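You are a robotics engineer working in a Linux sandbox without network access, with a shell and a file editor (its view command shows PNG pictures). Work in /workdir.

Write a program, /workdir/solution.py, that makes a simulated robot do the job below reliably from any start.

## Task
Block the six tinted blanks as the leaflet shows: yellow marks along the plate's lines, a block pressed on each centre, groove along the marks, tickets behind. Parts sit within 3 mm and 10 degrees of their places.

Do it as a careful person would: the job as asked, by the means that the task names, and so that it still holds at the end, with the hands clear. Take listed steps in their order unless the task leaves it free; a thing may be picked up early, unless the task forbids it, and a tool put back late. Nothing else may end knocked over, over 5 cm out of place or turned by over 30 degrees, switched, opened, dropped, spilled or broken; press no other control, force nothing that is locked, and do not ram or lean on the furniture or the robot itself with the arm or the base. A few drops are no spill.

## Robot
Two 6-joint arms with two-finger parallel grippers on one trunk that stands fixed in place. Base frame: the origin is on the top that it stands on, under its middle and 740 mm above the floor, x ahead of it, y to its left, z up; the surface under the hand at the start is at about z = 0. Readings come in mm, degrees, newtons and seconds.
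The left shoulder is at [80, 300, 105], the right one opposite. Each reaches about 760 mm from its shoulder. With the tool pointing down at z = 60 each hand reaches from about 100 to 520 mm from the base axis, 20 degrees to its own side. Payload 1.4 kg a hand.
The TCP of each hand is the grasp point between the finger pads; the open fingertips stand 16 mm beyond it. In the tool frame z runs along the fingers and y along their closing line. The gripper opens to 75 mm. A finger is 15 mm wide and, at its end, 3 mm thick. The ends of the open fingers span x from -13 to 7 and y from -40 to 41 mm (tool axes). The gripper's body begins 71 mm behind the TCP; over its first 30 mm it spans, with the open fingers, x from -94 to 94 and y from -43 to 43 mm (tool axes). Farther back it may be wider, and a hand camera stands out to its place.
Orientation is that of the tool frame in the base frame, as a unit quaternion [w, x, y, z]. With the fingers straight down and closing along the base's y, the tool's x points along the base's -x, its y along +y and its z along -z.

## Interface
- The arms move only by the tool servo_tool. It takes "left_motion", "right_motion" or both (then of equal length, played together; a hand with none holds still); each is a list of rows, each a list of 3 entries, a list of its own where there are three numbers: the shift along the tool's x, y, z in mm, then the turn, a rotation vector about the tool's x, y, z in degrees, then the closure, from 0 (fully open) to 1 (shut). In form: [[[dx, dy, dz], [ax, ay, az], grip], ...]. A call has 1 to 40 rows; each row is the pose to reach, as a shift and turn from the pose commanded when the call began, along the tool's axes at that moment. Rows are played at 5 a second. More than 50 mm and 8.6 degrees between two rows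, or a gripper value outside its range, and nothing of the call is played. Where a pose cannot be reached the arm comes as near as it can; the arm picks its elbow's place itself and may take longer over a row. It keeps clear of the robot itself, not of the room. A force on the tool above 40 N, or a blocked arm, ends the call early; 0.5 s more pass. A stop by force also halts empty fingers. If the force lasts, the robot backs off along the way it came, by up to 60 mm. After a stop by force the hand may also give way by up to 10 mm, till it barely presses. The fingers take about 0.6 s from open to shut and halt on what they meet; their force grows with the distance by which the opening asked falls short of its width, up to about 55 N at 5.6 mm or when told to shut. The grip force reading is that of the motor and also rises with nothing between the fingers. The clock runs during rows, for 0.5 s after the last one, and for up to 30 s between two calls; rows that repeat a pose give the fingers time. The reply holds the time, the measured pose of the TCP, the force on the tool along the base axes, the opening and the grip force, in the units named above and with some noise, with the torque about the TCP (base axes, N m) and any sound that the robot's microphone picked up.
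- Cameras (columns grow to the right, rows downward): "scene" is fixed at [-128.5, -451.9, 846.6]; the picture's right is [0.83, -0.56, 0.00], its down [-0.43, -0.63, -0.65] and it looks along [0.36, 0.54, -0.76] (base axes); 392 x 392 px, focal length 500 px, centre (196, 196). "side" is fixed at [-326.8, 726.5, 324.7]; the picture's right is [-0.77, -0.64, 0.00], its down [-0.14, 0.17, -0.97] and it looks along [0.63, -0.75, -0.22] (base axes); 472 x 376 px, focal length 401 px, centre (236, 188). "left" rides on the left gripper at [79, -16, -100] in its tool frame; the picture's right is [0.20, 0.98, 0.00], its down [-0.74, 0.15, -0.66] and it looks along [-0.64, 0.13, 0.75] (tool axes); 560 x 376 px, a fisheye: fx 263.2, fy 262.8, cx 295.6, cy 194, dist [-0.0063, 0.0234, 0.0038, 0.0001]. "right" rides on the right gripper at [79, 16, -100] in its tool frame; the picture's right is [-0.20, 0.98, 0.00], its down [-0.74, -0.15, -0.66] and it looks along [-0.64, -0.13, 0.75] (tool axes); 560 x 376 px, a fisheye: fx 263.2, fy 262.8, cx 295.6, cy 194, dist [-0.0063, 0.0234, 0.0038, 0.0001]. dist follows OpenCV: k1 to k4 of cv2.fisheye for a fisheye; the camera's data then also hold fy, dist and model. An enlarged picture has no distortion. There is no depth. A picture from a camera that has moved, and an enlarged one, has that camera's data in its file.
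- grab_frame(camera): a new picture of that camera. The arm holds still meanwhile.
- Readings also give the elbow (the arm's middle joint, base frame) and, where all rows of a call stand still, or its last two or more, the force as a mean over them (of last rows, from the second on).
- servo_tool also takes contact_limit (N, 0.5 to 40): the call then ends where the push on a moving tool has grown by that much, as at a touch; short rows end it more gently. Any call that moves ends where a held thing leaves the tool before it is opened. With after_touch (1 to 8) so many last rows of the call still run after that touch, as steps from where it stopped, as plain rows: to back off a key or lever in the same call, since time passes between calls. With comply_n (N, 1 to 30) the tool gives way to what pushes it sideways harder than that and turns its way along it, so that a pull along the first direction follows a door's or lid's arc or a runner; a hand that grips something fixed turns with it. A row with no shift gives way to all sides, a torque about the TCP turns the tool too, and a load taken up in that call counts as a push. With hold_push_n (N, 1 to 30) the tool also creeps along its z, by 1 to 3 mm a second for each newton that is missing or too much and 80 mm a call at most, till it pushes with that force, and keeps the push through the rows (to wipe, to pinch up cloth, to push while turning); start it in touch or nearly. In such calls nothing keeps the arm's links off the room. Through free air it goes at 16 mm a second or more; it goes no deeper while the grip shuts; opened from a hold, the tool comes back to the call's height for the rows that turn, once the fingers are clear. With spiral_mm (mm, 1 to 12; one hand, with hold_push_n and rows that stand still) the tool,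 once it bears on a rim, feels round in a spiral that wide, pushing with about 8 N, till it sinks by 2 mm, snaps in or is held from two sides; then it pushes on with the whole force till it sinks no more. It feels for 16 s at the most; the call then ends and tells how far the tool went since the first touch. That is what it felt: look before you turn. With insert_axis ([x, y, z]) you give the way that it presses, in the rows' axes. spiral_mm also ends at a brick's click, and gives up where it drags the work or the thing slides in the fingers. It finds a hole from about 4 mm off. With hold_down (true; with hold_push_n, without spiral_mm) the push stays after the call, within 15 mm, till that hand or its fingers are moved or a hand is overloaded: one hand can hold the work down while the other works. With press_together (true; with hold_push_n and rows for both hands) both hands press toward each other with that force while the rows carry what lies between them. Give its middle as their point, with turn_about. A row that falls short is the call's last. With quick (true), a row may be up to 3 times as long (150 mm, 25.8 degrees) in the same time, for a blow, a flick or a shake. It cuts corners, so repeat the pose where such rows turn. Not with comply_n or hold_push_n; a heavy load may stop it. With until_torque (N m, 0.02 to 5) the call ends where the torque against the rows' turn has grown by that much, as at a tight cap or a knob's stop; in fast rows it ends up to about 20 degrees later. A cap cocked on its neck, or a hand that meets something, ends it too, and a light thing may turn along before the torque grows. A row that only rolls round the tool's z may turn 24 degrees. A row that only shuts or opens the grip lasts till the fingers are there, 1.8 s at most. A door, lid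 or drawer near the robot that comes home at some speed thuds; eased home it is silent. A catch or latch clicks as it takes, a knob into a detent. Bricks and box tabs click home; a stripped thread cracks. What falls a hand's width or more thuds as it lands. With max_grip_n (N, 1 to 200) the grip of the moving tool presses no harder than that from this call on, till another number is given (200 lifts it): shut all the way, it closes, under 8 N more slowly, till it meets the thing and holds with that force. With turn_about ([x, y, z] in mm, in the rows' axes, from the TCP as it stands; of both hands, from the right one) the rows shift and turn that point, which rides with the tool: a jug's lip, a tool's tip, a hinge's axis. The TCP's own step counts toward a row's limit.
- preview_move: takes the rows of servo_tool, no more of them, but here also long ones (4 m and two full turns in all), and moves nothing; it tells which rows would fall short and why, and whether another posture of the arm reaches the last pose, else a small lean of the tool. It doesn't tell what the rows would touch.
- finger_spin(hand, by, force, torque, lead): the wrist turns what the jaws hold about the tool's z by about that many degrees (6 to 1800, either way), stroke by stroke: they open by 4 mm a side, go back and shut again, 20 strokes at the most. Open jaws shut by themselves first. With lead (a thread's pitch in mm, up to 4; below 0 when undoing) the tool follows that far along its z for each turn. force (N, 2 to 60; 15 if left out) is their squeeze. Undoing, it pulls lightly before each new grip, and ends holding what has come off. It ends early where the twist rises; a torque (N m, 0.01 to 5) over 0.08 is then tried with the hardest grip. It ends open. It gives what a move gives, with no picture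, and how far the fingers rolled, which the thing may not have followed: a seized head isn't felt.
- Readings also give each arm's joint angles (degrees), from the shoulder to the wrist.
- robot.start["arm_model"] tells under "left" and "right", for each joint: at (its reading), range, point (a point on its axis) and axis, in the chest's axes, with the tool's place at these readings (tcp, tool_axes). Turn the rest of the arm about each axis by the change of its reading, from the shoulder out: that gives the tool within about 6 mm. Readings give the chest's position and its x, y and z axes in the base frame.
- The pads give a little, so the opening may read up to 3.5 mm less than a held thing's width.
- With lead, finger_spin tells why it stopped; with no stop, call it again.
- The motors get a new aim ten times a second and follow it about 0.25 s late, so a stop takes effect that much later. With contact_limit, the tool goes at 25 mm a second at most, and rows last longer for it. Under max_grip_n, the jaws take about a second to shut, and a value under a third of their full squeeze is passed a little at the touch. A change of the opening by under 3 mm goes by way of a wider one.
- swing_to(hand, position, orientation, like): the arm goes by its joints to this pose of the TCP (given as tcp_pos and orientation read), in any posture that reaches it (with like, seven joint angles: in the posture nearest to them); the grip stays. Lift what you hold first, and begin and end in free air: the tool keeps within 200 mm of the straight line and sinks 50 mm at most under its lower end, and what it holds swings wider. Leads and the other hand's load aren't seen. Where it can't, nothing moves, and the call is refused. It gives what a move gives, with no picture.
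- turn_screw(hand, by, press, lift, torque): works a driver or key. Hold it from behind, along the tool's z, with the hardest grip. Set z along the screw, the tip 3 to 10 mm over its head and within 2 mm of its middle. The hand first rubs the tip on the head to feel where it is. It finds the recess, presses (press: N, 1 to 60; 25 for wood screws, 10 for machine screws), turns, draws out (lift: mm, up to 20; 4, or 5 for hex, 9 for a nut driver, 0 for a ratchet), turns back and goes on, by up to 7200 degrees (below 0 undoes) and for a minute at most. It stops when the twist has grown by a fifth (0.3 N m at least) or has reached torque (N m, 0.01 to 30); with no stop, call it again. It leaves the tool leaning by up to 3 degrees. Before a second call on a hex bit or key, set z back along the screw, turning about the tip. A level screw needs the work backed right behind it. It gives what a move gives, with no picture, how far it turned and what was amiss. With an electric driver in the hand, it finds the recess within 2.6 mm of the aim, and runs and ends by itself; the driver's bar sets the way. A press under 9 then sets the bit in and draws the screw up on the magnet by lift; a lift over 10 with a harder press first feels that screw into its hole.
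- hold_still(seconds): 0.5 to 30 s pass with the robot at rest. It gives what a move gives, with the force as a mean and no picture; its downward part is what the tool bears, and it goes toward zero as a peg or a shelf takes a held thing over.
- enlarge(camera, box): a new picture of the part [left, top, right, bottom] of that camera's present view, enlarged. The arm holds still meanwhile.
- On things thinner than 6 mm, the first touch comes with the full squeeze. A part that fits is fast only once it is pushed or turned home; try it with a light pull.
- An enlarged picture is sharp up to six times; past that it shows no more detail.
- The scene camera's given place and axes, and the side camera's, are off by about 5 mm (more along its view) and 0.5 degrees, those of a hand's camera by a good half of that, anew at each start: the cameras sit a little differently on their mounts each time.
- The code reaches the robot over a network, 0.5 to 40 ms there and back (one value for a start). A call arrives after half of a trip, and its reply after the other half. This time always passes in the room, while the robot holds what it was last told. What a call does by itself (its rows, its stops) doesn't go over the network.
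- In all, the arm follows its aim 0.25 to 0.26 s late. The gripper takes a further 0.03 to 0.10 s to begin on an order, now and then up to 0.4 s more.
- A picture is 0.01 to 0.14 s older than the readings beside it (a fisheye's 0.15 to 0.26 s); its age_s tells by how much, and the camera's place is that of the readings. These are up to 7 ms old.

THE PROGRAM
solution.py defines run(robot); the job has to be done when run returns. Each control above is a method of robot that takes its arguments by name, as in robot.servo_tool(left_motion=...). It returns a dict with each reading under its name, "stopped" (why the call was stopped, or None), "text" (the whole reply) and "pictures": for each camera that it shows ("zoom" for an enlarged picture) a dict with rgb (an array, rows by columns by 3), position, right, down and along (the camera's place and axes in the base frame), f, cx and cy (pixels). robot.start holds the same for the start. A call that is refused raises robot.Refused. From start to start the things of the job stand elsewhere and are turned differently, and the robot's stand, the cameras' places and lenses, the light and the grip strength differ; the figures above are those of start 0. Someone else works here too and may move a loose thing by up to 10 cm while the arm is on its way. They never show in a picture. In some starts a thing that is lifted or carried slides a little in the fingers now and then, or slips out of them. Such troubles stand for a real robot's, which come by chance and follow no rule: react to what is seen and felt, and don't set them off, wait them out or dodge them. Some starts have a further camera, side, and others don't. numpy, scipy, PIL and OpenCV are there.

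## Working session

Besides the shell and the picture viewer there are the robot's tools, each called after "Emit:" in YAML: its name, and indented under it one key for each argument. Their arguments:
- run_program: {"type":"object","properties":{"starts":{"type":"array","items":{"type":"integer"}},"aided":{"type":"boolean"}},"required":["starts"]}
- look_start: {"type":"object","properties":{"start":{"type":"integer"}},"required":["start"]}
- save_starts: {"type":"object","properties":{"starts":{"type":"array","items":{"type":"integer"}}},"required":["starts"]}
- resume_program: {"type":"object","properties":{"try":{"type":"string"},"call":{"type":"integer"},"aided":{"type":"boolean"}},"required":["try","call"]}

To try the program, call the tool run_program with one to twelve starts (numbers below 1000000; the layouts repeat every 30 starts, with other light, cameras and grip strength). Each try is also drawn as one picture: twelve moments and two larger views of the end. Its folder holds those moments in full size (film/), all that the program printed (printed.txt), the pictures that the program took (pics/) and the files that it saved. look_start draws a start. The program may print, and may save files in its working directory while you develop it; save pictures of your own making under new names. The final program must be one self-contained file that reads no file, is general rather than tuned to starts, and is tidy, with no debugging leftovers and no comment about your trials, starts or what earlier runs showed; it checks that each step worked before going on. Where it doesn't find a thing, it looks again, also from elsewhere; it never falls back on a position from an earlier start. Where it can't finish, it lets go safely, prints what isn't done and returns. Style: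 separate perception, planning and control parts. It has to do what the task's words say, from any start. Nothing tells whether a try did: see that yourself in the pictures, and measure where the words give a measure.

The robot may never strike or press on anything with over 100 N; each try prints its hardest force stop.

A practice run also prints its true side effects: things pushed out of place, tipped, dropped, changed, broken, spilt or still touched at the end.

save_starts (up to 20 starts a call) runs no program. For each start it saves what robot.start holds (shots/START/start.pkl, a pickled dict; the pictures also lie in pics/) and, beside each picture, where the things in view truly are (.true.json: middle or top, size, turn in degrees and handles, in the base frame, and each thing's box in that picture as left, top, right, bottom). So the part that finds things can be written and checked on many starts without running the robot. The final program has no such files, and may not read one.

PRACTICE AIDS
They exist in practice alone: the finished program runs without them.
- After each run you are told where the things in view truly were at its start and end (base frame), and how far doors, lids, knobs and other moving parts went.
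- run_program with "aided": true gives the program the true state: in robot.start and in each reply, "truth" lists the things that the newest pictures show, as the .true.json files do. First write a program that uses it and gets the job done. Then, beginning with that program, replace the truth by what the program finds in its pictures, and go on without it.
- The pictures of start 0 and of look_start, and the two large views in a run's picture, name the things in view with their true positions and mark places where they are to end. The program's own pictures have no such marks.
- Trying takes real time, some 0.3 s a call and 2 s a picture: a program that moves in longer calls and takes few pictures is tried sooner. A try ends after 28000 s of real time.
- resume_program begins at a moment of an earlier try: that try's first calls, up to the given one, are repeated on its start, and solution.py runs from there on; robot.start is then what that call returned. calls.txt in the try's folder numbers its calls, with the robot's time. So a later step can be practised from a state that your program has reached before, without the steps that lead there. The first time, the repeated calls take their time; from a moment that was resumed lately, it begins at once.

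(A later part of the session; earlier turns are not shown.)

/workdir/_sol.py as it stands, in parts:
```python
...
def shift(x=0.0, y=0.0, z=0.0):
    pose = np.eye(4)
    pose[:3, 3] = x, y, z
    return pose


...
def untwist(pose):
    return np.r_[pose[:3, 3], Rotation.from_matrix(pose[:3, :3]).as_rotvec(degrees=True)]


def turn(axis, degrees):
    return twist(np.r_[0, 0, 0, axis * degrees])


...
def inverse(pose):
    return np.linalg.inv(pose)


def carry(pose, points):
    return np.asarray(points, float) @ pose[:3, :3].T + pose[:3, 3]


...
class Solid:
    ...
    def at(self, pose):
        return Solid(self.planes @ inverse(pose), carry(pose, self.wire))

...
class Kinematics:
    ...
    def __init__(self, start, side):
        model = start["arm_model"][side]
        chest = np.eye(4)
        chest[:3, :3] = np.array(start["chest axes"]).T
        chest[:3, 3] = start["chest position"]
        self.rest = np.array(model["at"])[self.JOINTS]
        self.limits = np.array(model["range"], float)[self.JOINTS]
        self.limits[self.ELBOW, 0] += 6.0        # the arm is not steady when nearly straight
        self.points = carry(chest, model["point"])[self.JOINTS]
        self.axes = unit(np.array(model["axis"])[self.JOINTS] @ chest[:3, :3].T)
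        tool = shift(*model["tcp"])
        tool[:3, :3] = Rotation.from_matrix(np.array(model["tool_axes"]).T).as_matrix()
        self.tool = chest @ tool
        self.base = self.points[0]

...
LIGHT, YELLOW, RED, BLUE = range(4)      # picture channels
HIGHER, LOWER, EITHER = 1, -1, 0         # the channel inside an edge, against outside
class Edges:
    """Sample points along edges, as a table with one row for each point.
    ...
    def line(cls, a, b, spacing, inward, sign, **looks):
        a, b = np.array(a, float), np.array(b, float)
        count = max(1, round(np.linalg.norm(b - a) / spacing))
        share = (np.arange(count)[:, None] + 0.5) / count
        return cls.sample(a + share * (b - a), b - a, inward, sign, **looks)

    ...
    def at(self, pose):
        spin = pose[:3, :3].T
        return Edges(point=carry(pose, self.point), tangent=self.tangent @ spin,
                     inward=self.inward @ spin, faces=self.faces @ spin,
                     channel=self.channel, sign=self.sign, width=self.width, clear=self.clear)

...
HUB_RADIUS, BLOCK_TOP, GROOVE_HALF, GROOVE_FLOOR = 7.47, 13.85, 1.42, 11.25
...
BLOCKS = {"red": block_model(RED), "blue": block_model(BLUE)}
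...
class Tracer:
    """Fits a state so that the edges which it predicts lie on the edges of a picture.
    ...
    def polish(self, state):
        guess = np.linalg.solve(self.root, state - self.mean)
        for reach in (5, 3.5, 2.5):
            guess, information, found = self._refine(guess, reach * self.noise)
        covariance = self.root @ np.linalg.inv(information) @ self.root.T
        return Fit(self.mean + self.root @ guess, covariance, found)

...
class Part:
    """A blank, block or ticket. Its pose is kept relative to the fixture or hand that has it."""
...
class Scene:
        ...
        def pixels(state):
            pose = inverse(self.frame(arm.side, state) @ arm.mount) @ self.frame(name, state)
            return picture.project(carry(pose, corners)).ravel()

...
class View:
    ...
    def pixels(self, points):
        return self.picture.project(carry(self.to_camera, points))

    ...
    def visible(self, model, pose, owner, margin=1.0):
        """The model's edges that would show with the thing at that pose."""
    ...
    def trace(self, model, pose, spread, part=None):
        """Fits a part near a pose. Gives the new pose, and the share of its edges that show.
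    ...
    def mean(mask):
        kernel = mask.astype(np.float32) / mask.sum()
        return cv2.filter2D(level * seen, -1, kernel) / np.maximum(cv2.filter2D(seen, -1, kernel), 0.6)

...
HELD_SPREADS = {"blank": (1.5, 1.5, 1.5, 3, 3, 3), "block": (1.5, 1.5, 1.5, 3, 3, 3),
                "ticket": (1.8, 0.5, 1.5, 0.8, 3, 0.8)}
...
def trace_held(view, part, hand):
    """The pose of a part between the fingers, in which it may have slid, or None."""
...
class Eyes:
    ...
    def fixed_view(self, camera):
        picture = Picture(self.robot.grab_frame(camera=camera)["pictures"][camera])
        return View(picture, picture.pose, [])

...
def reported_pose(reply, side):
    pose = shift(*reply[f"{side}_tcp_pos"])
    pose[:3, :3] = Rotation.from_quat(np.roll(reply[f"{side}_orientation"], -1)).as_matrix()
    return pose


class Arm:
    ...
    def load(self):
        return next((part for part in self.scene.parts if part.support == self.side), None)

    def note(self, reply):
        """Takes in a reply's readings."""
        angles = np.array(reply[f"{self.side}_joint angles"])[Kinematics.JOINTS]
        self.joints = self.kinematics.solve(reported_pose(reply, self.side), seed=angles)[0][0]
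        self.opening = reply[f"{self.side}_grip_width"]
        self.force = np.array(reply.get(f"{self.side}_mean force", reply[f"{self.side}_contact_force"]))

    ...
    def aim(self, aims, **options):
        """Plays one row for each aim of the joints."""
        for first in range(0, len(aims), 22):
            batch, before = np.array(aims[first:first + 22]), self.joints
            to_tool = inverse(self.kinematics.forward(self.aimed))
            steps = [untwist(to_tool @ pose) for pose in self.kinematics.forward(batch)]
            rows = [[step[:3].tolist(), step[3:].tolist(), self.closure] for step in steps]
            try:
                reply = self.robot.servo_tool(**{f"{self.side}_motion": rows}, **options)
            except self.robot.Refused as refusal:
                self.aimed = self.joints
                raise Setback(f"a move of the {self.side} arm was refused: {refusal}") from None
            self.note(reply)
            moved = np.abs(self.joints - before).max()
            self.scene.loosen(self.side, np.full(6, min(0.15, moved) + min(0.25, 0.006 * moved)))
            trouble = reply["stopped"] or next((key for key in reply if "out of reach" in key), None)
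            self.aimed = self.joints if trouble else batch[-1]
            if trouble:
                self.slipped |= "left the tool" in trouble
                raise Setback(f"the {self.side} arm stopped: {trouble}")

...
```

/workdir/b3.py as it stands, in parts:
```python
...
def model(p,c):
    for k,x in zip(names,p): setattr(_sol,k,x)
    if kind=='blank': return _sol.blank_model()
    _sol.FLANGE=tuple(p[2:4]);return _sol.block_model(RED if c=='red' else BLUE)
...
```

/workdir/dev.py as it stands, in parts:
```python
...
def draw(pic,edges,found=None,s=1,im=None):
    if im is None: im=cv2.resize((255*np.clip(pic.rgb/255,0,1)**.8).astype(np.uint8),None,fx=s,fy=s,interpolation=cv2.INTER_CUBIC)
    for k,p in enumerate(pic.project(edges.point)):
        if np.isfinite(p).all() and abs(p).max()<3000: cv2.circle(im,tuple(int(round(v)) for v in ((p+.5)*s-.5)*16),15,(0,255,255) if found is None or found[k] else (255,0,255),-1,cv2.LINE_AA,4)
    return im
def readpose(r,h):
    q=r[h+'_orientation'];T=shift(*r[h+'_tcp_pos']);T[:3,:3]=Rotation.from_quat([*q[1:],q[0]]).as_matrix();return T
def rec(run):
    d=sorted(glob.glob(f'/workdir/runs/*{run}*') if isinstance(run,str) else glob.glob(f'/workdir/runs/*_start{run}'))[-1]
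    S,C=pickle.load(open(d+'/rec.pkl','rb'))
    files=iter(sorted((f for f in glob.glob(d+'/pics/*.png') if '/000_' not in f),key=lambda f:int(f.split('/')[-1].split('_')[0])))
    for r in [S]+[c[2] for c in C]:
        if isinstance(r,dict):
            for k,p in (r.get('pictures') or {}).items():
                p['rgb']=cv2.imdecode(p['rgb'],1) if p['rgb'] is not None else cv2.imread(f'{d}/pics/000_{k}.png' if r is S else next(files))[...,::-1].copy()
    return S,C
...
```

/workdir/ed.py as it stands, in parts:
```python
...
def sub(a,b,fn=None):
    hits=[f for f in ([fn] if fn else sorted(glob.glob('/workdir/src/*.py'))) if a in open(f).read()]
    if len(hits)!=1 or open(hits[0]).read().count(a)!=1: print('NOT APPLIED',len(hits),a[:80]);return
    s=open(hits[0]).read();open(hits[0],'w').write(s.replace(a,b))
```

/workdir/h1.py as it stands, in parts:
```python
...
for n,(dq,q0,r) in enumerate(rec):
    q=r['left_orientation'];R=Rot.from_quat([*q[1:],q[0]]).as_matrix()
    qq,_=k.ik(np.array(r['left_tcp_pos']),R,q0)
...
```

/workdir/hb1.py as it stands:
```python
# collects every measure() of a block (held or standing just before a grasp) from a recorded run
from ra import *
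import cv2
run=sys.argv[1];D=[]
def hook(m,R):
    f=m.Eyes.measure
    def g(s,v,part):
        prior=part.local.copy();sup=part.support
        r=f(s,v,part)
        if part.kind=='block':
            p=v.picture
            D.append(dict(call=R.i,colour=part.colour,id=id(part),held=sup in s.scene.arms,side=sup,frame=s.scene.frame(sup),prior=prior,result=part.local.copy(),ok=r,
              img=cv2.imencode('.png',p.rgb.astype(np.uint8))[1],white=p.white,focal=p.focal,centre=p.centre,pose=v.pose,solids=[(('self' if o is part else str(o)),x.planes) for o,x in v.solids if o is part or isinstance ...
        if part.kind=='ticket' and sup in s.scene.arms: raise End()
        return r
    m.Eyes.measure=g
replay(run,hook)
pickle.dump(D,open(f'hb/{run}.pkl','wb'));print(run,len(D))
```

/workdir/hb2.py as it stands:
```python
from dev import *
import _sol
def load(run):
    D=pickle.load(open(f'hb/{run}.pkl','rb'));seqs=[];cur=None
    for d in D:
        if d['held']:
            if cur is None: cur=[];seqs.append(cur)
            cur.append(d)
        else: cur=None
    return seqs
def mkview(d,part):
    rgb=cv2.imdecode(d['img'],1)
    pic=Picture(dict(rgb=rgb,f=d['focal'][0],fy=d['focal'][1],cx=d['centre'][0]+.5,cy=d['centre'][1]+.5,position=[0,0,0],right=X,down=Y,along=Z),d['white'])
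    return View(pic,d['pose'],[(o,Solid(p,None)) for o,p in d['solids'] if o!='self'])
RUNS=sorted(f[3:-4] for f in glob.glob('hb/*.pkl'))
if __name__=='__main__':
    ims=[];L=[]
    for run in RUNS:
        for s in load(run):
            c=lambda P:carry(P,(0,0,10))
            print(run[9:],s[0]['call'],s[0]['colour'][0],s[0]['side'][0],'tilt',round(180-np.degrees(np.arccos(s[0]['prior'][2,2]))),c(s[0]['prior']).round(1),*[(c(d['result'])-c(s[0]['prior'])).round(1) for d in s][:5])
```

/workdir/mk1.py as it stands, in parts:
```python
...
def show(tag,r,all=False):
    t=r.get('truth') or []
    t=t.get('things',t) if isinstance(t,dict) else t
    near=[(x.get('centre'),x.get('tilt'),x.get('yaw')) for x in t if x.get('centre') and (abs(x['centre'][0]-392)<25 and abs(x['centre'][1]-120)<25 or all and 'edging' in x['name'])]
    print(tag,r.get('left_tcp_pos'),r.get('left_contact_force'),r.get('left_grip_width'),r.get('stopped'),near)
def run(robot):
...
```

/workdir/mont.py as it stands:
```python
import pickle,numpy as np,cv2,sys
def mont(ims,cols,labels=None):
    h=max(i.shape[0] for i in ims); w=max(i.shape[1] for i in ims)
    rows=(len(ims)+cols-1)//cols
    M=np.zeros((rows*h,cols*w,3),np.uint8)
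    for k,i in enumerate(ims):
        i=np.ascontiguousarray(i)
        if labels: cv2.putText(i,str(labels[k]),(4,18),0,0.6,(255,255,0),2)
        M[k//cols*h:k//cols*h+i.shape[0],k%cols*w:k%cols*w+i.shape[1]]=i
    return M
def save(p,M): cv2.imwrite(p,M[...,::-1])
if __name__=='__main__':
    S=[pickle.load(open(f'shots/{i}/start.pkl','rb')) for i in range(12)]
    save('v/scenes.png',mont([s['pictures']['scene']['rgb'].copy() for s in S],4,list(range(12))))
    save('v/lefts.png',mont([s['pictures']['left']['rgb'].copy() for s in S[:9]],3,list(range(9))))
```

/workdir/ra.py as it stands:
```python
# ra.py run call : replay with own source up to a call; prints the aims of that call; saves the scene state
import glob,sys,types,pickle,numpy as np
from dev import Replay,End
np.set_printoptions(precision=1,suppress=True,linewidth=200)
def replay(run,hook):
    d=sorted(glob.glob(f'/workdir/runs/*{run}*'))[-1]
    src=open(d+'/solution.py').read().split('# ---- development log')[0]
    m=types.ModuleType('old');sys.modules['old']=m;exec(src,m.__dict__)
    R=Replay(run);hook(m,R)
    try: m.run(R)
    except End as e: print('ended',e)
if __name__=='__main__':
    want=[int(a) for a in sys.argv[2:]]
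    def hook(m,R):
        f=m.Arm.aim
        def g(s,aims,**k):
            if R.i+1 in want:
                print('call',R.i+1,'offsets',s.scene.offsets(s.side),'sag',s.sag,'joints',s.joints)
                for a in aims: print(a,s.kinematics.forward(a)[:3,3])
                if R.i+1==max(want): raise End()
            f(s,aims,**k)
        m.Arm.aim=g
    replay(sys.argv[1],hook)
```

View /workdir/v/b1.png

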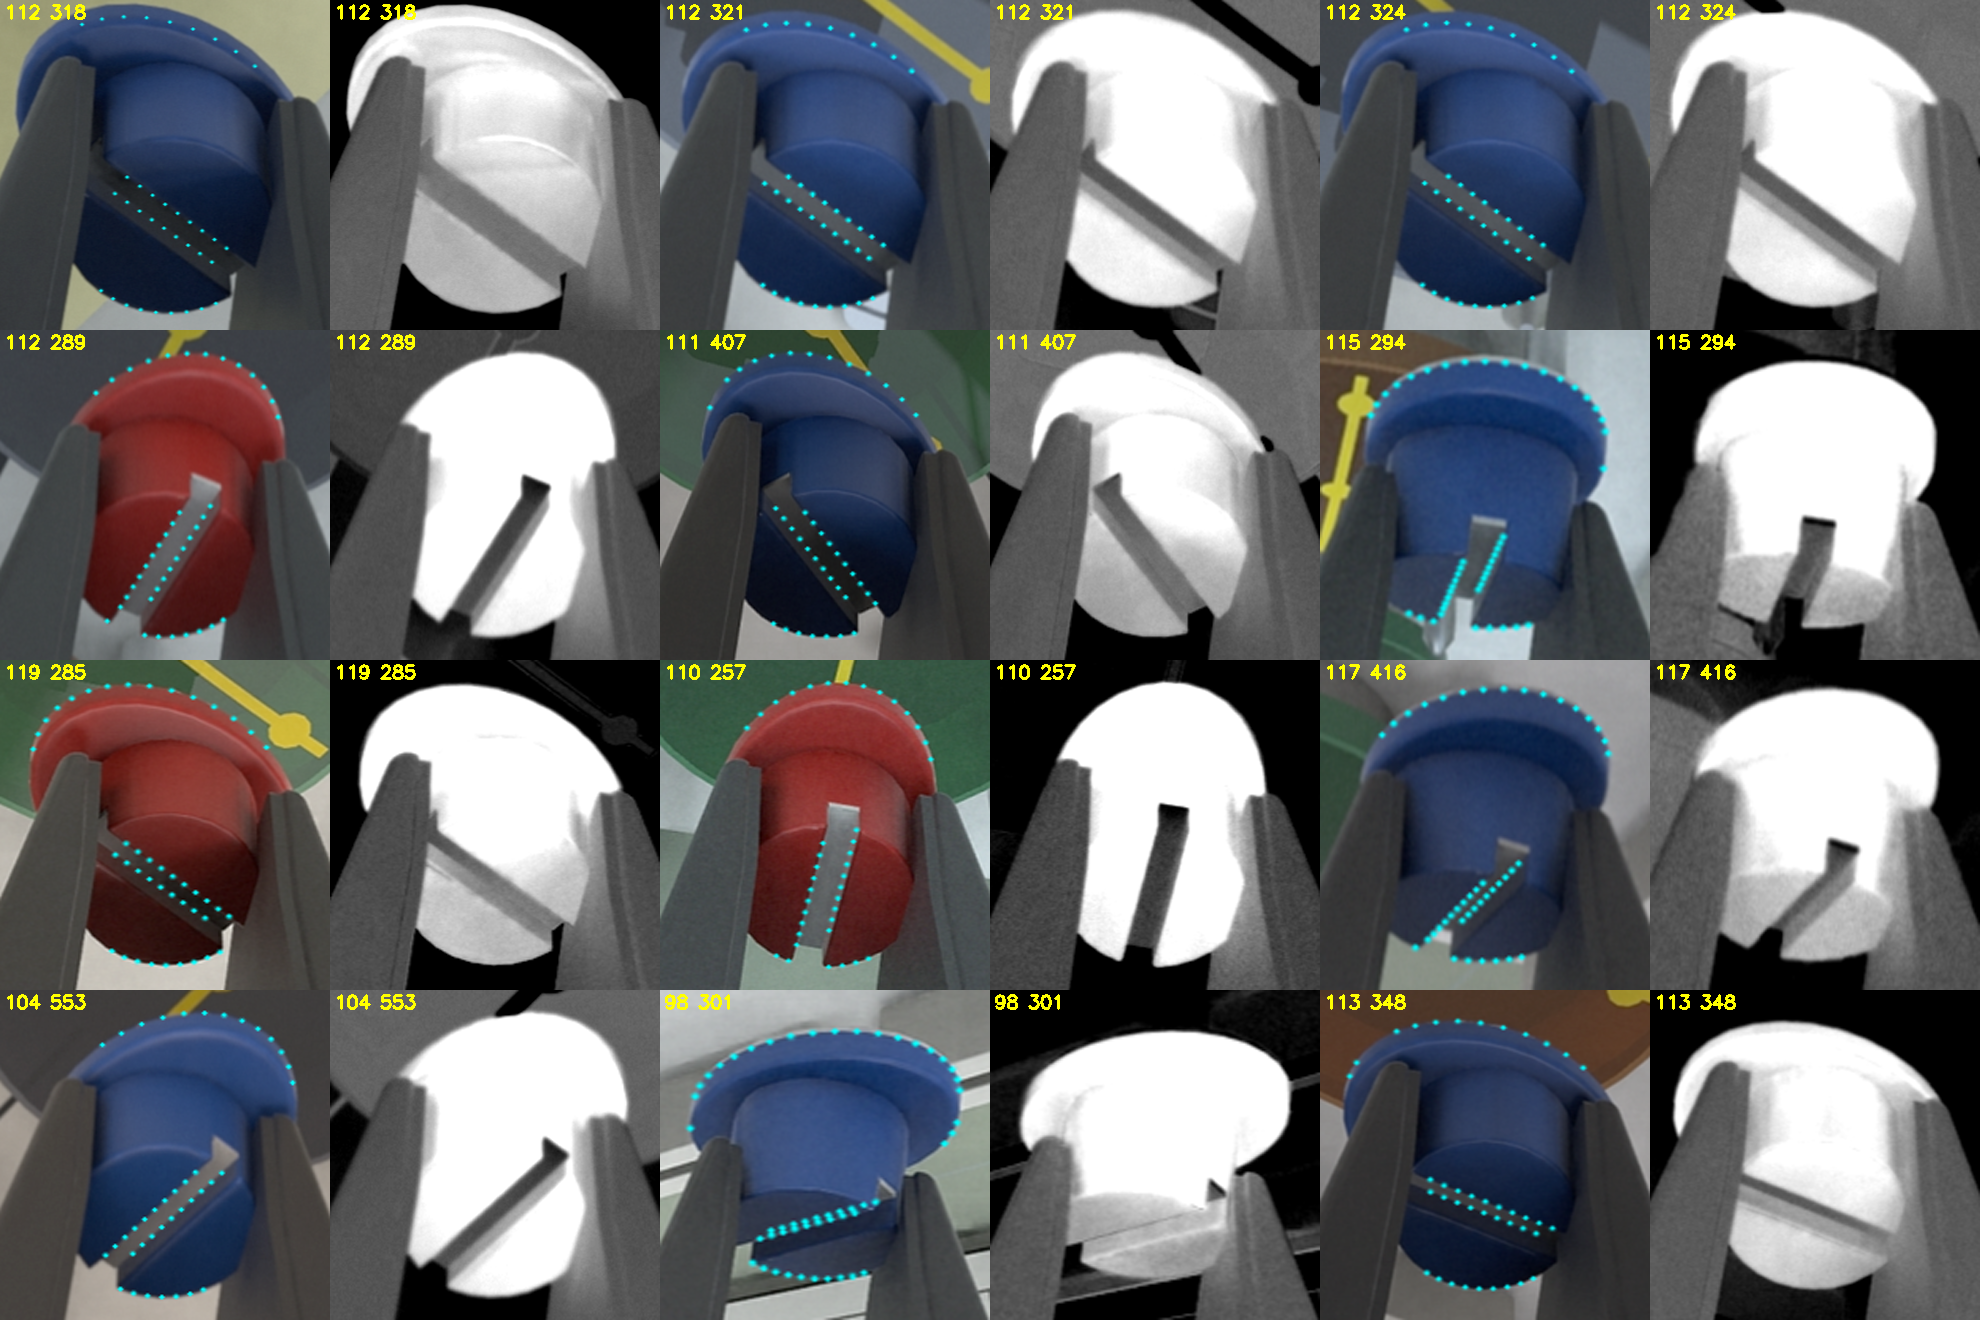

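```bash
cd /workdir && cat > cr.py <<'E'
from dev import *
A=[];B=[]
for d in sorted(glob.glob('runs/025*')):
    S,C=pickle.load(open(d+'/rec.pkl','rb'))
    last=None
    for i,(n,k,r) in enumerate(C):
        if not isinstance(r,dict): continue
        if n=='servo_tool': last=r;lasti=i;rows=len(list(k.values())[0]) if 0 else None;w=None
        elif last is not None and k['camera'] in('left','right'):
            s=k['camera']
            if s+'_tcp_pos' not in r: print(n,list(r));break
            x=np.linalg.norm(np.subtract(r[s+'_tcp_pos'],last[s+'_tcp_pos']))
            (A if n=='grab_frame' else B).append(x)
            if n=='enlarge' and x>.55: print(d[-3:],i+1,round(x,2),np.subtract(r[s+'_tcp_pos'],last[s+'_tcp_pos']),np.subtract(r[s+'_joint angles'],last[s+'_joint angles']),round(r['time']-last['time'],1)) if len(B)%9==0 else 0
for v in (A,B): print(len(v),np.percentile(v,[50,75,90,97,99,100]))
E
python3 cr.py
```

```text
grab_frame ['stopped', 'text', 'taken', 'pictures']
grab_frame ['stopped', 'text', 'taken', 'pictures']
grab_frame ['stopped', 'text', 'taken', 'pictures']
grab_frame ['stopped', 'text', 'taken', 'pictures']
grab_frame ['stopped', 'text', 'taken', 'pictures']
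grab_frame ['stopped', 'text', 'taken', 'pictures']
grab_frame ['stopped', 'text', 'taken', 'pictures']
grab_frame ['stopped', 'text', 'taken', 'pictures']
grab_frame ['stopped', 'text', 'taken', 'pictures']
grab_frame ['stopped', 'text', 'taken', 'pictures']
grab_frame ['stopped', 'text', 'taken', 'pictures']
grab_frame ['stopped', 'text', 'taken', 'pictures']Traceback (most recent call last):
  File "/workdir/cr.py", line 15, in <module>
    for v in (A,B): print(len(v),np.percentile(v,[50,75,90,97,99,100]))
                                 ~~~~~~~~~~~~~^^^^^^^^^^^^^^^^^^^^^^^^
    return _quantile_unchecked(
        a, q, axis, out, overwrite_input, method, keepdims, weights)
    return _ureduce(a,
                    func=_quantile_ureduce_func,
    ...<5 lines>...
                    overwrite_input=overwrite_input,
                    method=method)
    r = func(a, **kwargs)
    result = _quantile(arr,
                       quantiles=q,
    ...<2 lines>...
                       out=out,
                       weights=wgt)
    slices_having_nans = np.isnan(arr[-1, ...])
                                  ~~~^^^^^^^^^
IndexError: index -1 is out of bounds for axis 0 with size 0
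```

```bash
cd /workdir && cat > cr.py <<'E'
from dev import *
A=[];B=[];Cc=[]
def cp(p):
    T=shift(*p['position']);T[:3,:3]=Rotation.from_matrix(np.array([p['right'],p['down'],p['along']]).T).as_matrix();return T
for d in sorted(glob.glob('runs/025*')):
    S,C=pickle.load(open(d+'/rec.pkl','rb'))
    M={s:inverse(reported_pose(S,s))@cp(S['pictures'][s]) for s in('left','right')}
    last=None
    for i,(n,k,r) in enumerate(C):
        if not isinstance(r,dict): continue
        if n=='servo_tool': last=r;w=None
        elif last is not None and k['camera'] in('left','right'):
            s=k['camera'];p=list(r['pictures'].values())[0]
            if n=='grab_frame':
                H=cp(p)@inverse(M[s]);x=untwist(inverse(reported_pose(last,s))@H);A.append(np.linalg.norm(x[:3]));Cc.append(np.linalg.norm(x[3:]));w=p
            else: B.append(np.linalg.norm(np.subtract(p['position'],w['position'])))
for v in (A,Cc,B): print(len(v),np.percentile(v,[50,75,90,97,99,100]))
print(w['position'],w['right'],last['left_orientation'],last['left_tcp_pos'])
E
python3 cr.py
```

```text
1596 [0.54 0.74 0.89 1.03 1.12 1.58]
1596 [0.11 0.15 0.18 0.22 0.25 0.33]
1956 [0.1  0.1  0.2  0.47 0.81 1.84]Traceback (most recent call last):
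  File "/workdir/cr.py", line 18, in <module>
    print(w['position'],w['right'],last['left_orientation'],last['left_tcp_pos'])
          ~^^^^^^^^^^^^
TypeError: 'NoneType' object is not subscriptable
```

```bash
cd /workdir && cat ed.py && python3 - <<'E'
from ed import sub
sub('''        fall[edges.sign == EITHER] = np.abs(fall[edges.sign == EITHER])
''','''        fall[edges.sign == EITHER] = np.abs(fall[edges.sign == EITHER])
        outline = np.isin(edges.channel, (RED, BLUE))          # a block's colour has to end there
        fall[outline] -= np.maximum(np.roll(profiles[outline], -6, axis=1), 0)
''')
E
cat > hb4.py <<'E'
from hb2 import *
import sys
rng=np.random.default_rng(0)
c=lambda P:carry(P,(0,0,10))
out=[];sh=[]
for run in RUNS:
    for s in load(run):
        part=Part('block',s[0]['colour'],BLOCKS[s[0]['colour']],s[0]['side'],s[0]['prior'])
        res=[]
        for d in s[:3]:
            v=mkview(d,part);P=trace_held(v,part,d['frame'])
            if P is None: res.append(np.full(3,np.nan));continue
            part.local=inverse(d['frame'])@P;res.append(c(part.local))
            sh.append(v.trace(part.model,P,(.3,.3,.3,1,1,1),part)[1])
        ref=part.local;e=[]
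        for k in range(4):
            t=rng.normal()*3;off=np.array([-.64,0,.75])*t+rng.normal(size=3)*(1,0,1)
            part.local=shift(*off)@ref;r=[]
            for d in s[:3]:
                P=trace_held(mkview(d,part),part,d['frame'])
                if P is not None: part.local=inverse(d['frame'])@P
            e.append(np.linalg.norm(c(part.local)-c(ref)))
        out.append([*(res[-1]-c(s[:3][-1]['result'])),*e])
        if max(e)>1 or np.linalg.norm(out[-1][:3])>.8: print(run[9:],s[0]['call'],c(s[0]['prior']).round(1),np.round(res,1).tolist(),'old',c(s[:3][-1]['result']).round(1),np.round(e,1))
out=np.array(out);print('change',np.nanmean(out[:,:3],0),np.nanstd(out[:,:3],0),'perturbed',np.percentile(out[:,3:],[50,75,90,97,100]),'share',np.percentile(sh,[0,3,10,25,50]))
E
time python3 hb4.py
```

```text
import glob
def sub(a,b,fn=None):
    hits=[f for f in ([fn] if fn else sorted(glob.glob('/workdir/src/*.py'))) if a in open(f).read()]
    if len(hits)!=1 or open(hits[0]).read().count(a)!=1: print('NOT APPLIED',len(hits),a[:80]);return
    s=open(hits[0]).read();open(hits[0],'w').write(s.replace(a,b))
104 388 [-0.3  0.  12.1] [[-0.2, 0.1, 12.1], [-0.0, -0.1, 11.9], [0.1, 0.1, 11.8]] old [ 0.1  0.1 11.8] [0.  0.1 0.3 7.4]
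104 447 [ 0.1  0.  11. ] [[0.1, 0.1, 11.8], [0.1, 0.1, 12.0], [0.0, 0.1, 12.0]] old [ 0.   0.1 12. ] [0.  0.  4.1 0.5]
104 484 [ 0.5  0.  11.7] [[0.7, 0.3, 11.8], [0.9, 0.1, 11.7], [0.9, 0.1, 11.7]] old [ 0.9  0.1 11.7] [2.3 0.  0.  0.2]
104 520 [-0.9  0.  12.2] [[-0.3, -0.0, 12.6], [-0.6, 0.2, 12.4], [-0.8, 0.1, 12.5]] old [-0.8  0.1 12.5] [0.3 1.6 0.2 0. ]
106 209 [ 0.2  0.  11.6] [[0.2, 0.2, 10.9], [0.4, 0.3, 10.8], [0.5, 0.2, 10.9]] old [ 0.5  0.2 10.9] [0.1 0.  3.1 6.8]
106 233 [-0.5  0.  12.6] [[-0.3, 0.2, 12.5], [-0.3, 0.2, 12.5], [-0.4, 0.2, 12.6]] old [-0.4  0.2 12.7] [0.1 4.5 0.  0. ]
106 257 [-1.2  0.  11.8] [[-1.6, -0.3, 11.8], [-1.5, 0.2, 11.9], [-1.4, 0.2, 12.0]] old [-1.4  0.2 12. ] [0.  0.1 3.1 0.1]
106 301 [-0.8  0.  10. ] [[-1.0, 0.0, 10.3], [-1.2, 0.0, 10.5], [-1.2, 0.1, 10.6]] old [-1.2  0.1 10.6] [0.1 1.8 0.1 0.1]
106 333 [ 1.5  0.  12.4] [[1.0, 0.1, 12.0], [0.8, 0.1, 12.2], [0.8, 0.2, 12.2]] old [ 0.8  0.2 12.2] [0.1 3.3 3.9 0.3]
106 363 [-0.2  0.  12.8] [[-0.3, 0.1, 12.3], [-0.4, 0.1, 12.4], [-0.3, 0.2, 12.4]] old [-0.3  0.2 12.4] [3.7 0.  0.  0. ]
108 243 [-2.2  0.  11.4] [[-1.7, 0.0, 11.6], [-1.6, -0.0, 11.5], [-1.8, -0.0, 11.5]] old [-1.8  0.  11.5] [3.9 0.3 0.1 0.1]
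108 272 [-0.3  0.  11.6] [[-0.7, 0.2, 11.6], [-0.7, 0.0, 11.6], [-0.8, -0.0, 11.8]] old [-0.8 -0.  11.9] [0.1 0.5 1.2 0.1]
108 344 [-0.3  0.  12. ] [[-0.6, -0.2, 12.1], [-0.7, 0.0, 12.4], [-0.8, -0.0, 12.4]] old [-0.8 -0.  12.4] [2.5 6.7 0.  3.6]
108 428 [-1.7  0.  10.8] [[-1.4, 0.0, 10.6], [-1.2, 0.0, 10.4], [-1.2, -0.1, 10.5]] old [-1.2 -0.1 10.5] [0.2 0.1 0.  9.7]
110 290 [ 0.9  0.  10.7] [[0.4, 0.1, 10.1], [0.4, 0.1, 10.3], [0.3, 0.1, 10.2]] old [ 0.3  0.1 10.2] [0.1 2.7 0.1 6. ]
110 327 [ 1.   0.  10.9] [[0.7, 0.1, 10.3], [0.7, 0.2, 10.3], [0.6, 0.2, 10.3]] old [ 0.6  0.2 10.3] [0.1 0.  4.7 0.2]
111 224 [ 0.3  0.  12.2] [[0.1, 0.2, 12.0], [0.3, 0.2, 11.9], [0.4, 0.2, 11.8]] old [ 0.4  0.2 11.8] [2.5 3.9 0.1 5.1]
111 257 [-0.1  0.  11.3] [[0.0, 0.2, 11.2], [0.0, 0.2, 11.2], [0.1, 0.2, 11.2]] old [ 0.   0.2 11.2] [0.1 3.7 0.  0.1]
111 293 [-0.4  0.  12.5] [[-0.5, 0.2, 12.0], [-0.3, 0.2, 11.8], [-0.3, 0.2, 11.7]] old [-0.3  0.2 11.7] [0.2 5.6 5.7 0.7]
111 338 [-2.1  0.  11.2] [[-2.0, -0.0, 10.7], [-2.0, 0.2, 10.8], [-1.9, 0.2, 10.6]] old [-1.9  0.2 10.6] [1.3 0.3 1.3 0.4]
111 404 [-0.4  0.  12.9] [[-0.9, 0.2, 11.5], [-0.6, 0.3, 10.9], [-0.4, 0.2, 10.6]] old [-0.4  0.2 10.6] [1.4 0.3 0.2 0.3]
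112 217 [ 1.3  0.  10.8] [[1.0, -0.1, 11.0], [1.0, -0.1, 11.0], [1.0, -0.1, 11.0]] old [ 1.  -0.1 11. ] [0.1 0.1 2.9 0.1]
112 254 [ 0.1  0.  10.7] [[-0.0, 0.3, 10.8], [-0.2, -0.1, 11.2], [-0.4, 0.0, 11.3]] old [-0.4  0.  11.4] [0.  1.5 3.7 0.4]
112 286 [-0.7  0.  11.9] [[-0.6, 0.2, 11.9], [-0.4, -0.2, 12.2], [-0.6, -0.0, 12.0]] old [-0.6 -0.  12. ] [0.2 4.3 0.1 1.3]
112 318 [-2.4  0.  14.7] [[-0.5, 0.0, 10.4], [-0.6, 0.1, 10.5], [-0.5, 0.2, 10.5]] old [-3.3  0.8 14. ] [0.1 0.3 0.7 0.1]
112 388 [ 0.3  0.  11.9] [[0.2, -0.2, 12.0], [0.1, -0.2, 12.2], [0.2, -0.1, 11.9]] old [ 0.2 -0.1 11.9] [0.  0.  0.5 3.3]
113 211 [ 1.  0. 10.] [[1.0, 0.1, 9.9], [1.0, 0.2, 9.7], [1.0, 0.1, 9.8]] old [1.  0.1 9.7] [0.1 4.3 0.  4.2]
113 275 [ 0.3  0.  12.4] [[0.7, 0.3, 12.6], [0.6, 0.1, 12.7], [0.6, 0.0, 12.7]] old [ 0.6  0.  12.7] [4.1 0.2 5.2 5.5]
113 304 [-1.6  0.  13. ] [[-1.5, 0.2, 12.7], [-1.5, 0.1, 12.7], [-1.5, 0.1, 12.6]] old [-1.5  0.1 12.6] [0.5 0.2 1.9 0.2]
115 237 [ 1.   0.  11.2] [[0.3, 0.0, 10.7], [0.5, 0.0, 10.8], [0.5, 0.0, 11.0]] old [ 0.5  0.  11. ] [0.1 3.7 0.3 1.1]
115 290 [ 4.5  0.  14.4] [[2.7, 0.2, 12.5], [2.7, 0.2, 12.2], [2.8, 0.1, 12.3]] old [ 2.8  0.1 12.3] [0.  2.4 3.4 0.6]
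115 324 [ 0.1  0.  12.1] [[-0.2, -0.2, 11.9], [-0.2, -0.2, 11.9], [-0.2, -0.3, 11.9]] old [-0.2 -0.3 11.9] [2.8 0.4 0.4 0.4]
115 359 [-0.9  0.  12.8] [[-1.1, -0.1, 12.7], [-1.0, -0.2, 12.9], [-1.1, -0.3, 12.8]] old [-1.1 -0.3 12.8] [5.1 0.2 0.4 5.3]
117 273 [ 0.4  0.  11.4] [[0.1, 0.0, 11.3], [0.4, 0.2, 11.1], [0.5, 0.2, 11.1]] old [ 0.5  0.2 11.1] [0.7 8.3 2.9 0.3]
117 299 [ 1.   0.  12.5] [[0.5, 0.2, 12.3], [0.7, 0.3, 12.7], [1.0, 0.1, 12.5]] old [ 1.   0.1 12.5] [0.1 0.1 3.9 0.1]
117 337 [-0.7  0.  10.6] [[-0.9, 0.1, 10.8], [-0.9, 0.0, 10.9], [-1.0, 0.1, 10.8]] old [-1.   0.1 10.9] [0.2 0.  0.2 4.6]
117 372 [-0.6  0.  11.9] [[-0.1, 0.1, 12.3], [-0.1, 0.1, 12.7], [-0.2, 0.0, 12.7]] old [-0.2  0.  12.8] [0.5 1.5 0.4 0.3]
117 413 [ 2.3  0.  13.2] [[0.1, -0.6, 12.3], [0.6, 0.1, 12.7], [0.7, 0.0, 12.7]] old [ 0.7  0.  12.7] [0.7 0.  1.2 0.8]
117 446 [-0.3  0.  12.6] [[-0.4, -0.1, 12.4], [-0.5, -0.1, 12.4], [-0.4, -0.2, 12.4]] old [-0.4 -0.2 12.4] [5.7 0.2 0.1 0.1]
119 314 [ 0.7  0.  12.4] [[0.4, 0.1, 12.3], [0.3, -0.0, 12.4], [0.3, 0.0, 12.3]] old [ 0.3  0.  12.4] [3.9 3.5 3.8 0.5]
119 378 [ 1.1  0.  13.4] [[1.3, 0.0, 13.2], [1.3, -0.1, 13.2], [1.4, 0.1, 13.1]] old [ 1.3  0.1 13.2] [1.2 0.1 0.1 1. ]
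119 414 [ 0.4  0.  13.3] [[-0.5, -0.3, 13.2], [-0.4, -0.3, 13.1], [-0.4, -0.3, 13.1]] old [-0.4 -0.3 13.1] [4.4 0.3 1.  0.2]
98 215 [ 1.5  0.  10.7] [[1.3, 0.2, 10.1], [1.4, 0.2, 9.8], [1.5, 0.1, 9.8]] old [1.5 0.2 9.8] [7.5 5.  4.1 5.8]
98 272 [ 0.1  0.  11.6] [[0.0, 0.0, 11.5], [0.0, 0.1, 11.6], [0.0, 0.0, 11.7]] old [ 0.   0.  11.7] [0.1 0.2 2.7 3.4]
98 298 [ 3.1  0.  14.5] [[3.3, 0.1, 14.1], [3.4, 0.0, 14.1], [3.4, 0.1, 14.0]] old [ 3.3  0.1 14.2] [0.5 0.2 1.1 1.3]
98 357 [ 2.1  0.  13.1] [[2.1, 0.1, 12.9], [2.2, 0.1, 13.1], [2.3, 0.1, 13.1]] old [ 2.3  0.1 13.1] [0.  1.8 1.5 0.7]
98 391 [ 0.8  0.  11.8] [[0.9, -0.1, 11.7], [0.9, -0.1, 11.8], [0.8, -0.1, 11.8]] old [ 0.8 -0.1 11.8] [3.5 0.1 7.2 0. ]
change [ 0.05 -0.01 -0.07] [0.35 0.08 0.42] perturbed [0.26 1.27 4.08 5.81 9.7 ] share [0.57 0.6  0.75 0.83 1.  ]
real	0m51.528s
user	0m51.268s
sys	0m0.427s
```

```bash
cd /workdir && cp -r src src_025b && python3 - <<'E'
from ed import sub
sub('''FLANGE, 40, HIGHER, end=-Z''','''FLANGE, 64, HIGHER, end=-Z''')
sub('''FLANGE, 40, HIGHER, end=Z''','''FLANGE, 64, HIGHER, end=Z''')
sub('''HUB_RADIUS, 40, HIGHER''','''HUB_RADIUS, 56, HIGHER''')
sub('''        edges += [Edges.line((-6, s * GROOVE_HALF, z), (6, s * GROOVE_HALF, z), 1.2, s * Y, HIGHER,
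                             channel=channel, faces=faces)
                  for z, faces in ((GROOVE_FLOOR, (-Z, -s * Y)), (BLOCK_TOP, (Z, -s * Y)))]
''','''        edges += [Edges.line((-6, s * GROOVE_HALF, z), (6, s * GROOVE_HALF, z), 2, s * Y, HIGHER, channel=channel)
                  for z in (GROOVE_FLOOR, BLOCK_TOP)]
''')
E
sed -i 's/        if max(e)>1 or/        if max(e)>1 and len(sys.argv)>1 or/' hb4.py; time python3 hb4.py
```

```text
112 318 [-2.4  0.  14.7] [[-2.7, 0.0, 14.0], [-2.6, 0.2, 13.7], [-2.3, 0.3, 13.4]] old [-3.3  0.8 14. ] [3.  3.4 3.9 3. ]
change [ 0.   -0.01  0.01] [0.14 0.07 0.11] perturbed [0.16 1.13 3.91 5.66 7.93] share [0.65 0.71 0.76 0.86 0.89]
real	0m52.015s
user	0m51.928s
sys	0m0.311s
```

```bash
cd /workdir && diff -r src src_025b; diff -r src src_024 | wc -l; tail -5 hb4.py
```

```text
diff -r src/22_models.py src_025b/22_models.py
92,94c92,94
<     edges = [Edges.rim((0, 0, PAD), FLANGE, 64, HIGHER, end=-Z, channel=channel),
<              Edges.rim((0, 0, FLANGE_TOP), FLANGE, 64, HIGHER, end=Z, channel=channel)]
<     top = Edges.rim((0, 0, BLOCK_TOP), HUB_RADIUS, 56, HIGHER, end=Z, channel=channel)
---
>     edges = [Edges.rim((0, 0, PAD), FLANGE, 40, HIGHER, end=-Z, channel=channel),
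>              Edges.rim((0, 0, FLANGE_TOP), FLANGE, 40, HIGHER, end=Z, channel=channel)]
>     top = Edges.rim((0, 0, BLOCK_TOP), HUB_RADIUS, 40, HIGHER, end=Z, channel=channel)
104,105c104,106
<         edges += [Edges.line((-6, s * GROOVE_HALF, z), (6, s * GROOVE_HALF, z), 2, s * Y, HIGHER, channel=channel)
<                   for z in (GROOVE_FLOOR, BLOCK_TOP)]
---
>         edges += [Edges.line((-6, s * GROOVE_HALF, z), (6, s * GROOVE_HALF, z), 1.2, s * Y, HIGHER,
>                              channel=channel, faces=faces)
>                   for z, faces in ((GROOVE_FLOOR, (-Z, -s * Y)), (BLOCK_TOP, (Z, -s * Y)))]
366
                if P is not None: part.local=inverse(d['frame'])@P
            e.append(np.linalg.norm(c(part.local)-c(ref)))
        out.append([*(res[-1]-c(s[:3][-1]['result'])),*e])
        if max(e)>1 and len(sys.argv)>1 or np.linalg.norm(out[-1][:3])>.8: print(run[9:],s[0]['call'],c(s[0]['prior']).round(1),np.round(res,1).tolist(),'old',c(s[:3][-1]['result']).round(1),np.round(e,1))
out=np.array(out);print('change',np.nanmean(out[:,:3],0),np.nanstd(out[:,:3],0),'perturbed',np.percentile(out[:,3:],[50,75,90,97,100]),'share',np.percentile(sh,[0,3,10,25,50]))
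```

```bash
cd /workdir && cat > hb5.py <<'E'
from hb2 import *
rng=np.random.default_rng(0)
c=lambda P:carry(P,(0,0,10))
ims=[];L=[];rows=[]
for run in RUNS[::2]:
    for s in load(run)[::2]:
        d=s[1];part=Part('block',d['colour'],BLOCKS[d['colour']],d['side'],d['result']);v=mkview(d,part);H=d['frame']
        if run.endswith('112') and s[0]['call']==318: continue
        o=[]
        for t in (0,-6,-3,3,6):
            g=H@shift(*np.array([-.64,0,.75])*t)@d['result']
            P,sh=v.trace(part.model,g,HELD_SPREADS['block'],part)
            e=c(inverse(H)@P)-c(d['result']);o.append(f"{e@[-.64,0,.75]:5.1f}/{sh:.2f}")
            if np.linalg.norm(e)>2.5 and sh>.6 and len(ims)<12 and rng.random()<.5:
                E=v.visible(part.model,P,part).at(v.to_camera@P);F=Tracer(v.picture,lambda s:E,np.zeros(1),np.eye(1)).polish(np.zeros(1))
                px=v.pixels(carry(P,part.model.edges.point));m=(px.min(0)+px.max(0))/2;h=int(np.ptp(px,axis=0).max()/2+25)
                ims.append(cv2.resize(cv2.getRectSubPix(draw(v.picture,E,F.found),(2*h,2*h),tuple(m)),(330,330)));L.append(f"{t} {o[-1]} {untwist(inverse(H@d['result'])@P)[3:].round(0)}")
        print(run[9:],d['call'],*o)
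save('v/b1.png',mont(ims,4,L))
E
python3 hb5.py
```

```text
104 391  -0.0/0.89  -5.5/0.63  -2.5/0.70   2.6/0.67   5.4/0.65
104 451   0.2/0.89  -5.5/0.65  -2.5/0.81   2.4/0.70   5.4/0.76
104 524  -0.0/0.81  -5.4/0.58  -1.8/0.85   1.4/0.79   5.5/0.53
108 246  -0.0/1.00  -5.0/0.74  -1.2/1.00   2.2/0.87   5.3/0.80
108 310  -0.1/0.98  -5.4/0.62  -1.3/1.00   2.5/0.80   5.4/0.80
108 388   0.1/0.91  -5.4/0.51  -1.5/0.91   1.5/0.91   5.4/0.51
111 227  -0.0/0.85  -5.5/0.64  -2.5/0.73   2.6/0.65   5.5/0.63
111 297  -0.1/0.89  -5.5/0.61  -2.5/0.74   2.6/0.64   5.4/0.65
111 372   0.1/0.98  -5.4/0.55  -0.9/0.98   1.3/0.98   5.4/0.67
113 214   0.0/0.86  -5.4/0.56  -2.5/0.64   2.5/0.61   5.5/0.62
113 278   0.1/0.88  -5.4/0.61  -2.4/0.72   1.9/0.86   5.4/0.64
113 348   0.0/0.92  -5.0/0.54  -0.9/0.92   1.1/0.92   5.3/0.53
117 276  -0.0/0.87  -5.5/0.64  -2.4/0.69   2.6/0.65   5.4/0.65
117 340  -0.0/1.00  -5.3/0.60  -1.6/1.00   2.6/0.84   5.4/0.84
117 416   0.2/1.00  -4.1/0.82  -1.6/1.00   1.6/1.00   5.0/0.81
98 218  -0.1/0.88  -5.4/0.63  -1.5/0.88   2.4/0.63   5.4/0.61
98 275   0.0/0.78  -5.4/0.62  -1.8/0.79   2.4/0.65   5.4/0.69
98 360   0.2/0.89  -4.1/0.75  -1.6/0.85   1.6/0.88   4.0/0.80
```

View /workdir/v/b1.png

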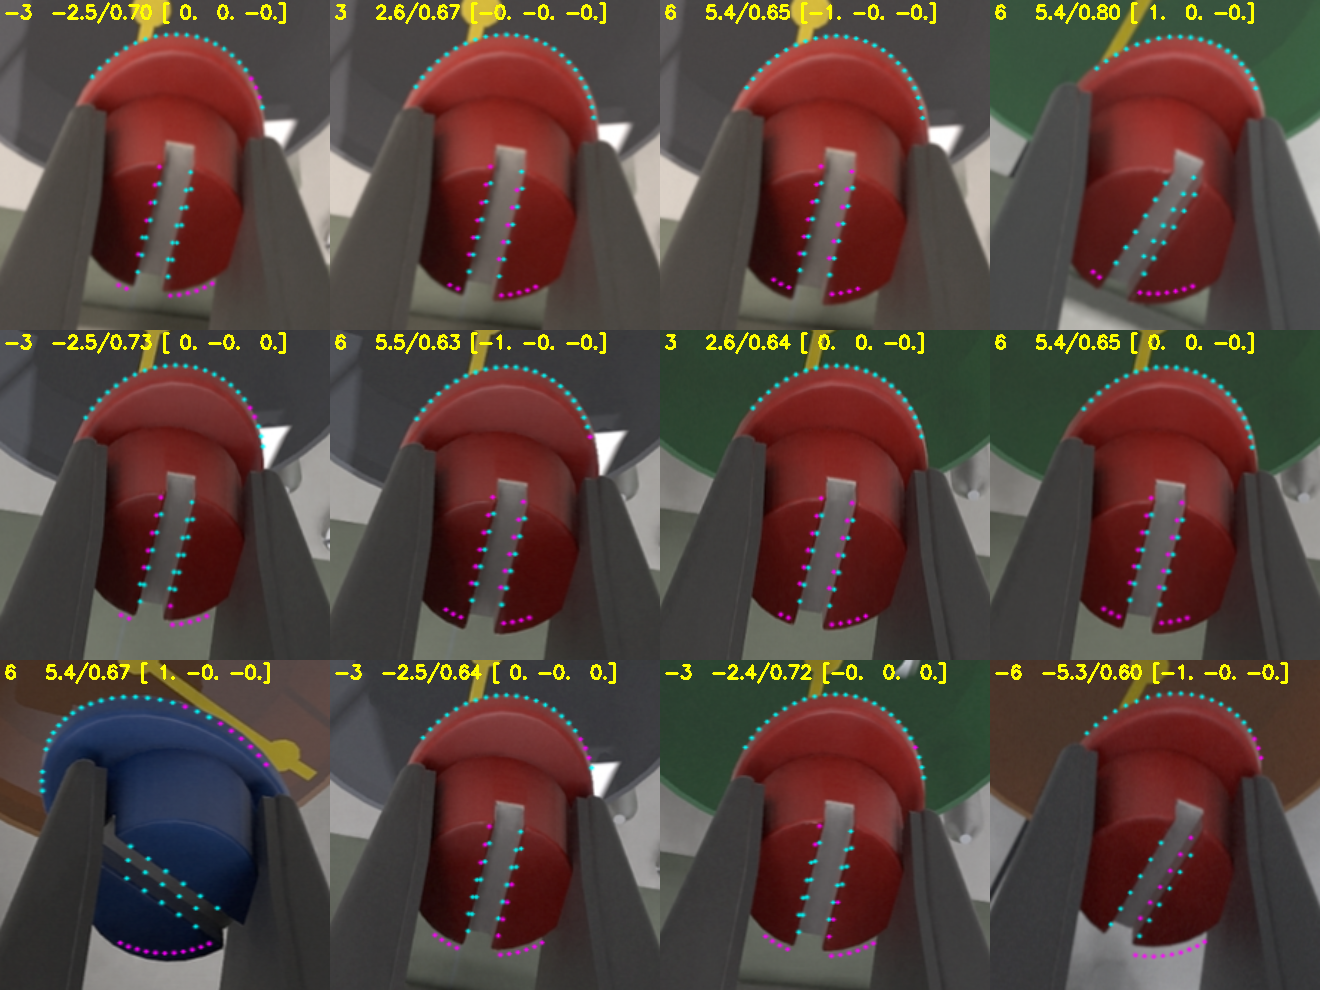

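```bash
cd /workdir && cat > hb6.py <<'E'
from hb2 import *
import sys
c=lambda P:carry(P,(0,0,10));ray=np.array([-.64,0,.75])
SP=eval(sys.argv[1]);rng=np.random.default_rng(0)
E=[];Q=[];S=[];B=[]
for run in RUNS:
    for s in load(run):
        ref=s[2]['result']
        if run.endswith('112') and s[0]['call']==318: ref=shift(2.8,-.7,-3.5)@ref
        r=[]
        for d in s[:3]:
            part=Part('block',d['colour'],BLOCKS[d['colour']],d['side'],ref);v=mkview(d,part);H=d['frame']
            def tr(g):
                P,sh=max((v.trace(part.model,H@g,sp,part) for sp in SP),key=lambda t:t[1]);return c(inverse(H)@P)-c(ref),sh
            e,sh=tr(ref);r.append(e);S.append(sh)
            off=ray*rng.normal()*3+rng.normal(size=3)*(1,0,1);rot=rng.normal()*2
            e2,sh2=tr(shift(*off)@shift(*c(ref))@turn(Y,rot)@shift(*-c(ref))@ref);Q.append(np.linalg.norm(e2-e));B.append(sh2)
        E.append(r)
E=np.array(E);t=E@ray;Q=np.array(Q)
print(SP,'depth mean',t.mean(0),'std',t.std(0),'max',np.abs(t).max(),'pert',np.percentile(Q,[50,75,90,97,100]),'share',np.percentile(S,[0,3,10,50]),'bad shares',np.sort(np.array(B)[Q>2])[::-1][:8])
E
export OMP_NUM_THREADS=1 OPENBLAS_NUM_THREADS=1; for p in "[(3,3,3,3,3,3)]" "[(4.5,4.5,4.5,3,3,3)]" "[(6,6,6,3,3,3)]" "[(4.5,4.5,4.5,2,2,3)]"; do echo "$p"; done | xargs -P2 -I{} python3 hb6.py {}
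```

```text
[(3, 3, 3, 3, 3, 3)] depth mean [-0.03  0.03  0.01] std [0.22 0.16 0.11] max 0.8292234301566904 pert [0.24 0.41 0.68 1.18 6.73] share [0.7  0.72 0.78 0.89] bad shares [0.79 0.78 0.77 0.63]
[(4.5, 4.5, 4.5, 3, 3, 3)] depth mean [-0.03  0.03  0.01] std [0.23 0.17 0.11] max 0.8872101475610841 pert [0.17 0.31 0.43 0.64 1.65] share [0.7  0.72 0.78 0.89] bad shares []
[(4.5, 4.5, 4.5, 2, 2, 3)] depth mean [-0.04  0.03  0.02] std [0.23 0.17 0.12] max 0.9568774121442026 pert [0.18 0.36 0.51 0.8  2.17] share [0.7  0.72 0.78 0.89] bad shares [0.78]
[(6, 6, 6, 3, 3, 3)] depth mean [-0.03  0.03  0.01] std [0.24 0.17 0.12] max 0.9101662213683903 pert [0.14 0.27 0.39 0.51 1.34] share [0.7  0.72 0.78 0.89] bad shares []
```

```bash
cd /workdir && mkdir -p hc && sed -e "s/if part.kind=='block':/if part.kind!='block' and (sup in s.scene.arms or D and D[-1]['held']):/" -e "/raise End()/d" -e "s#hb/{run}#hc/{run}#" -e "s/colour=part.colour,/colour=part.colour,kind=part.kind,/" hb1.py > hc1.py && ls runs | grep -E "^025" | grep -v -E "109|98" | OMP_NUM_THREADS=1 OPENBLAS_NUM_THREADS=1 xargs -P2 -n1 python3 hc1.py 2>&1 | grep ^025; du -sh hc
```

```text
025_start106 54
025_start104 76
025_start108 60
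025_start110 65
025_start111 61
025_start112 57
025_start113 56
025_start115 65
025_start117 75
025_start119 66
229M	hc
```

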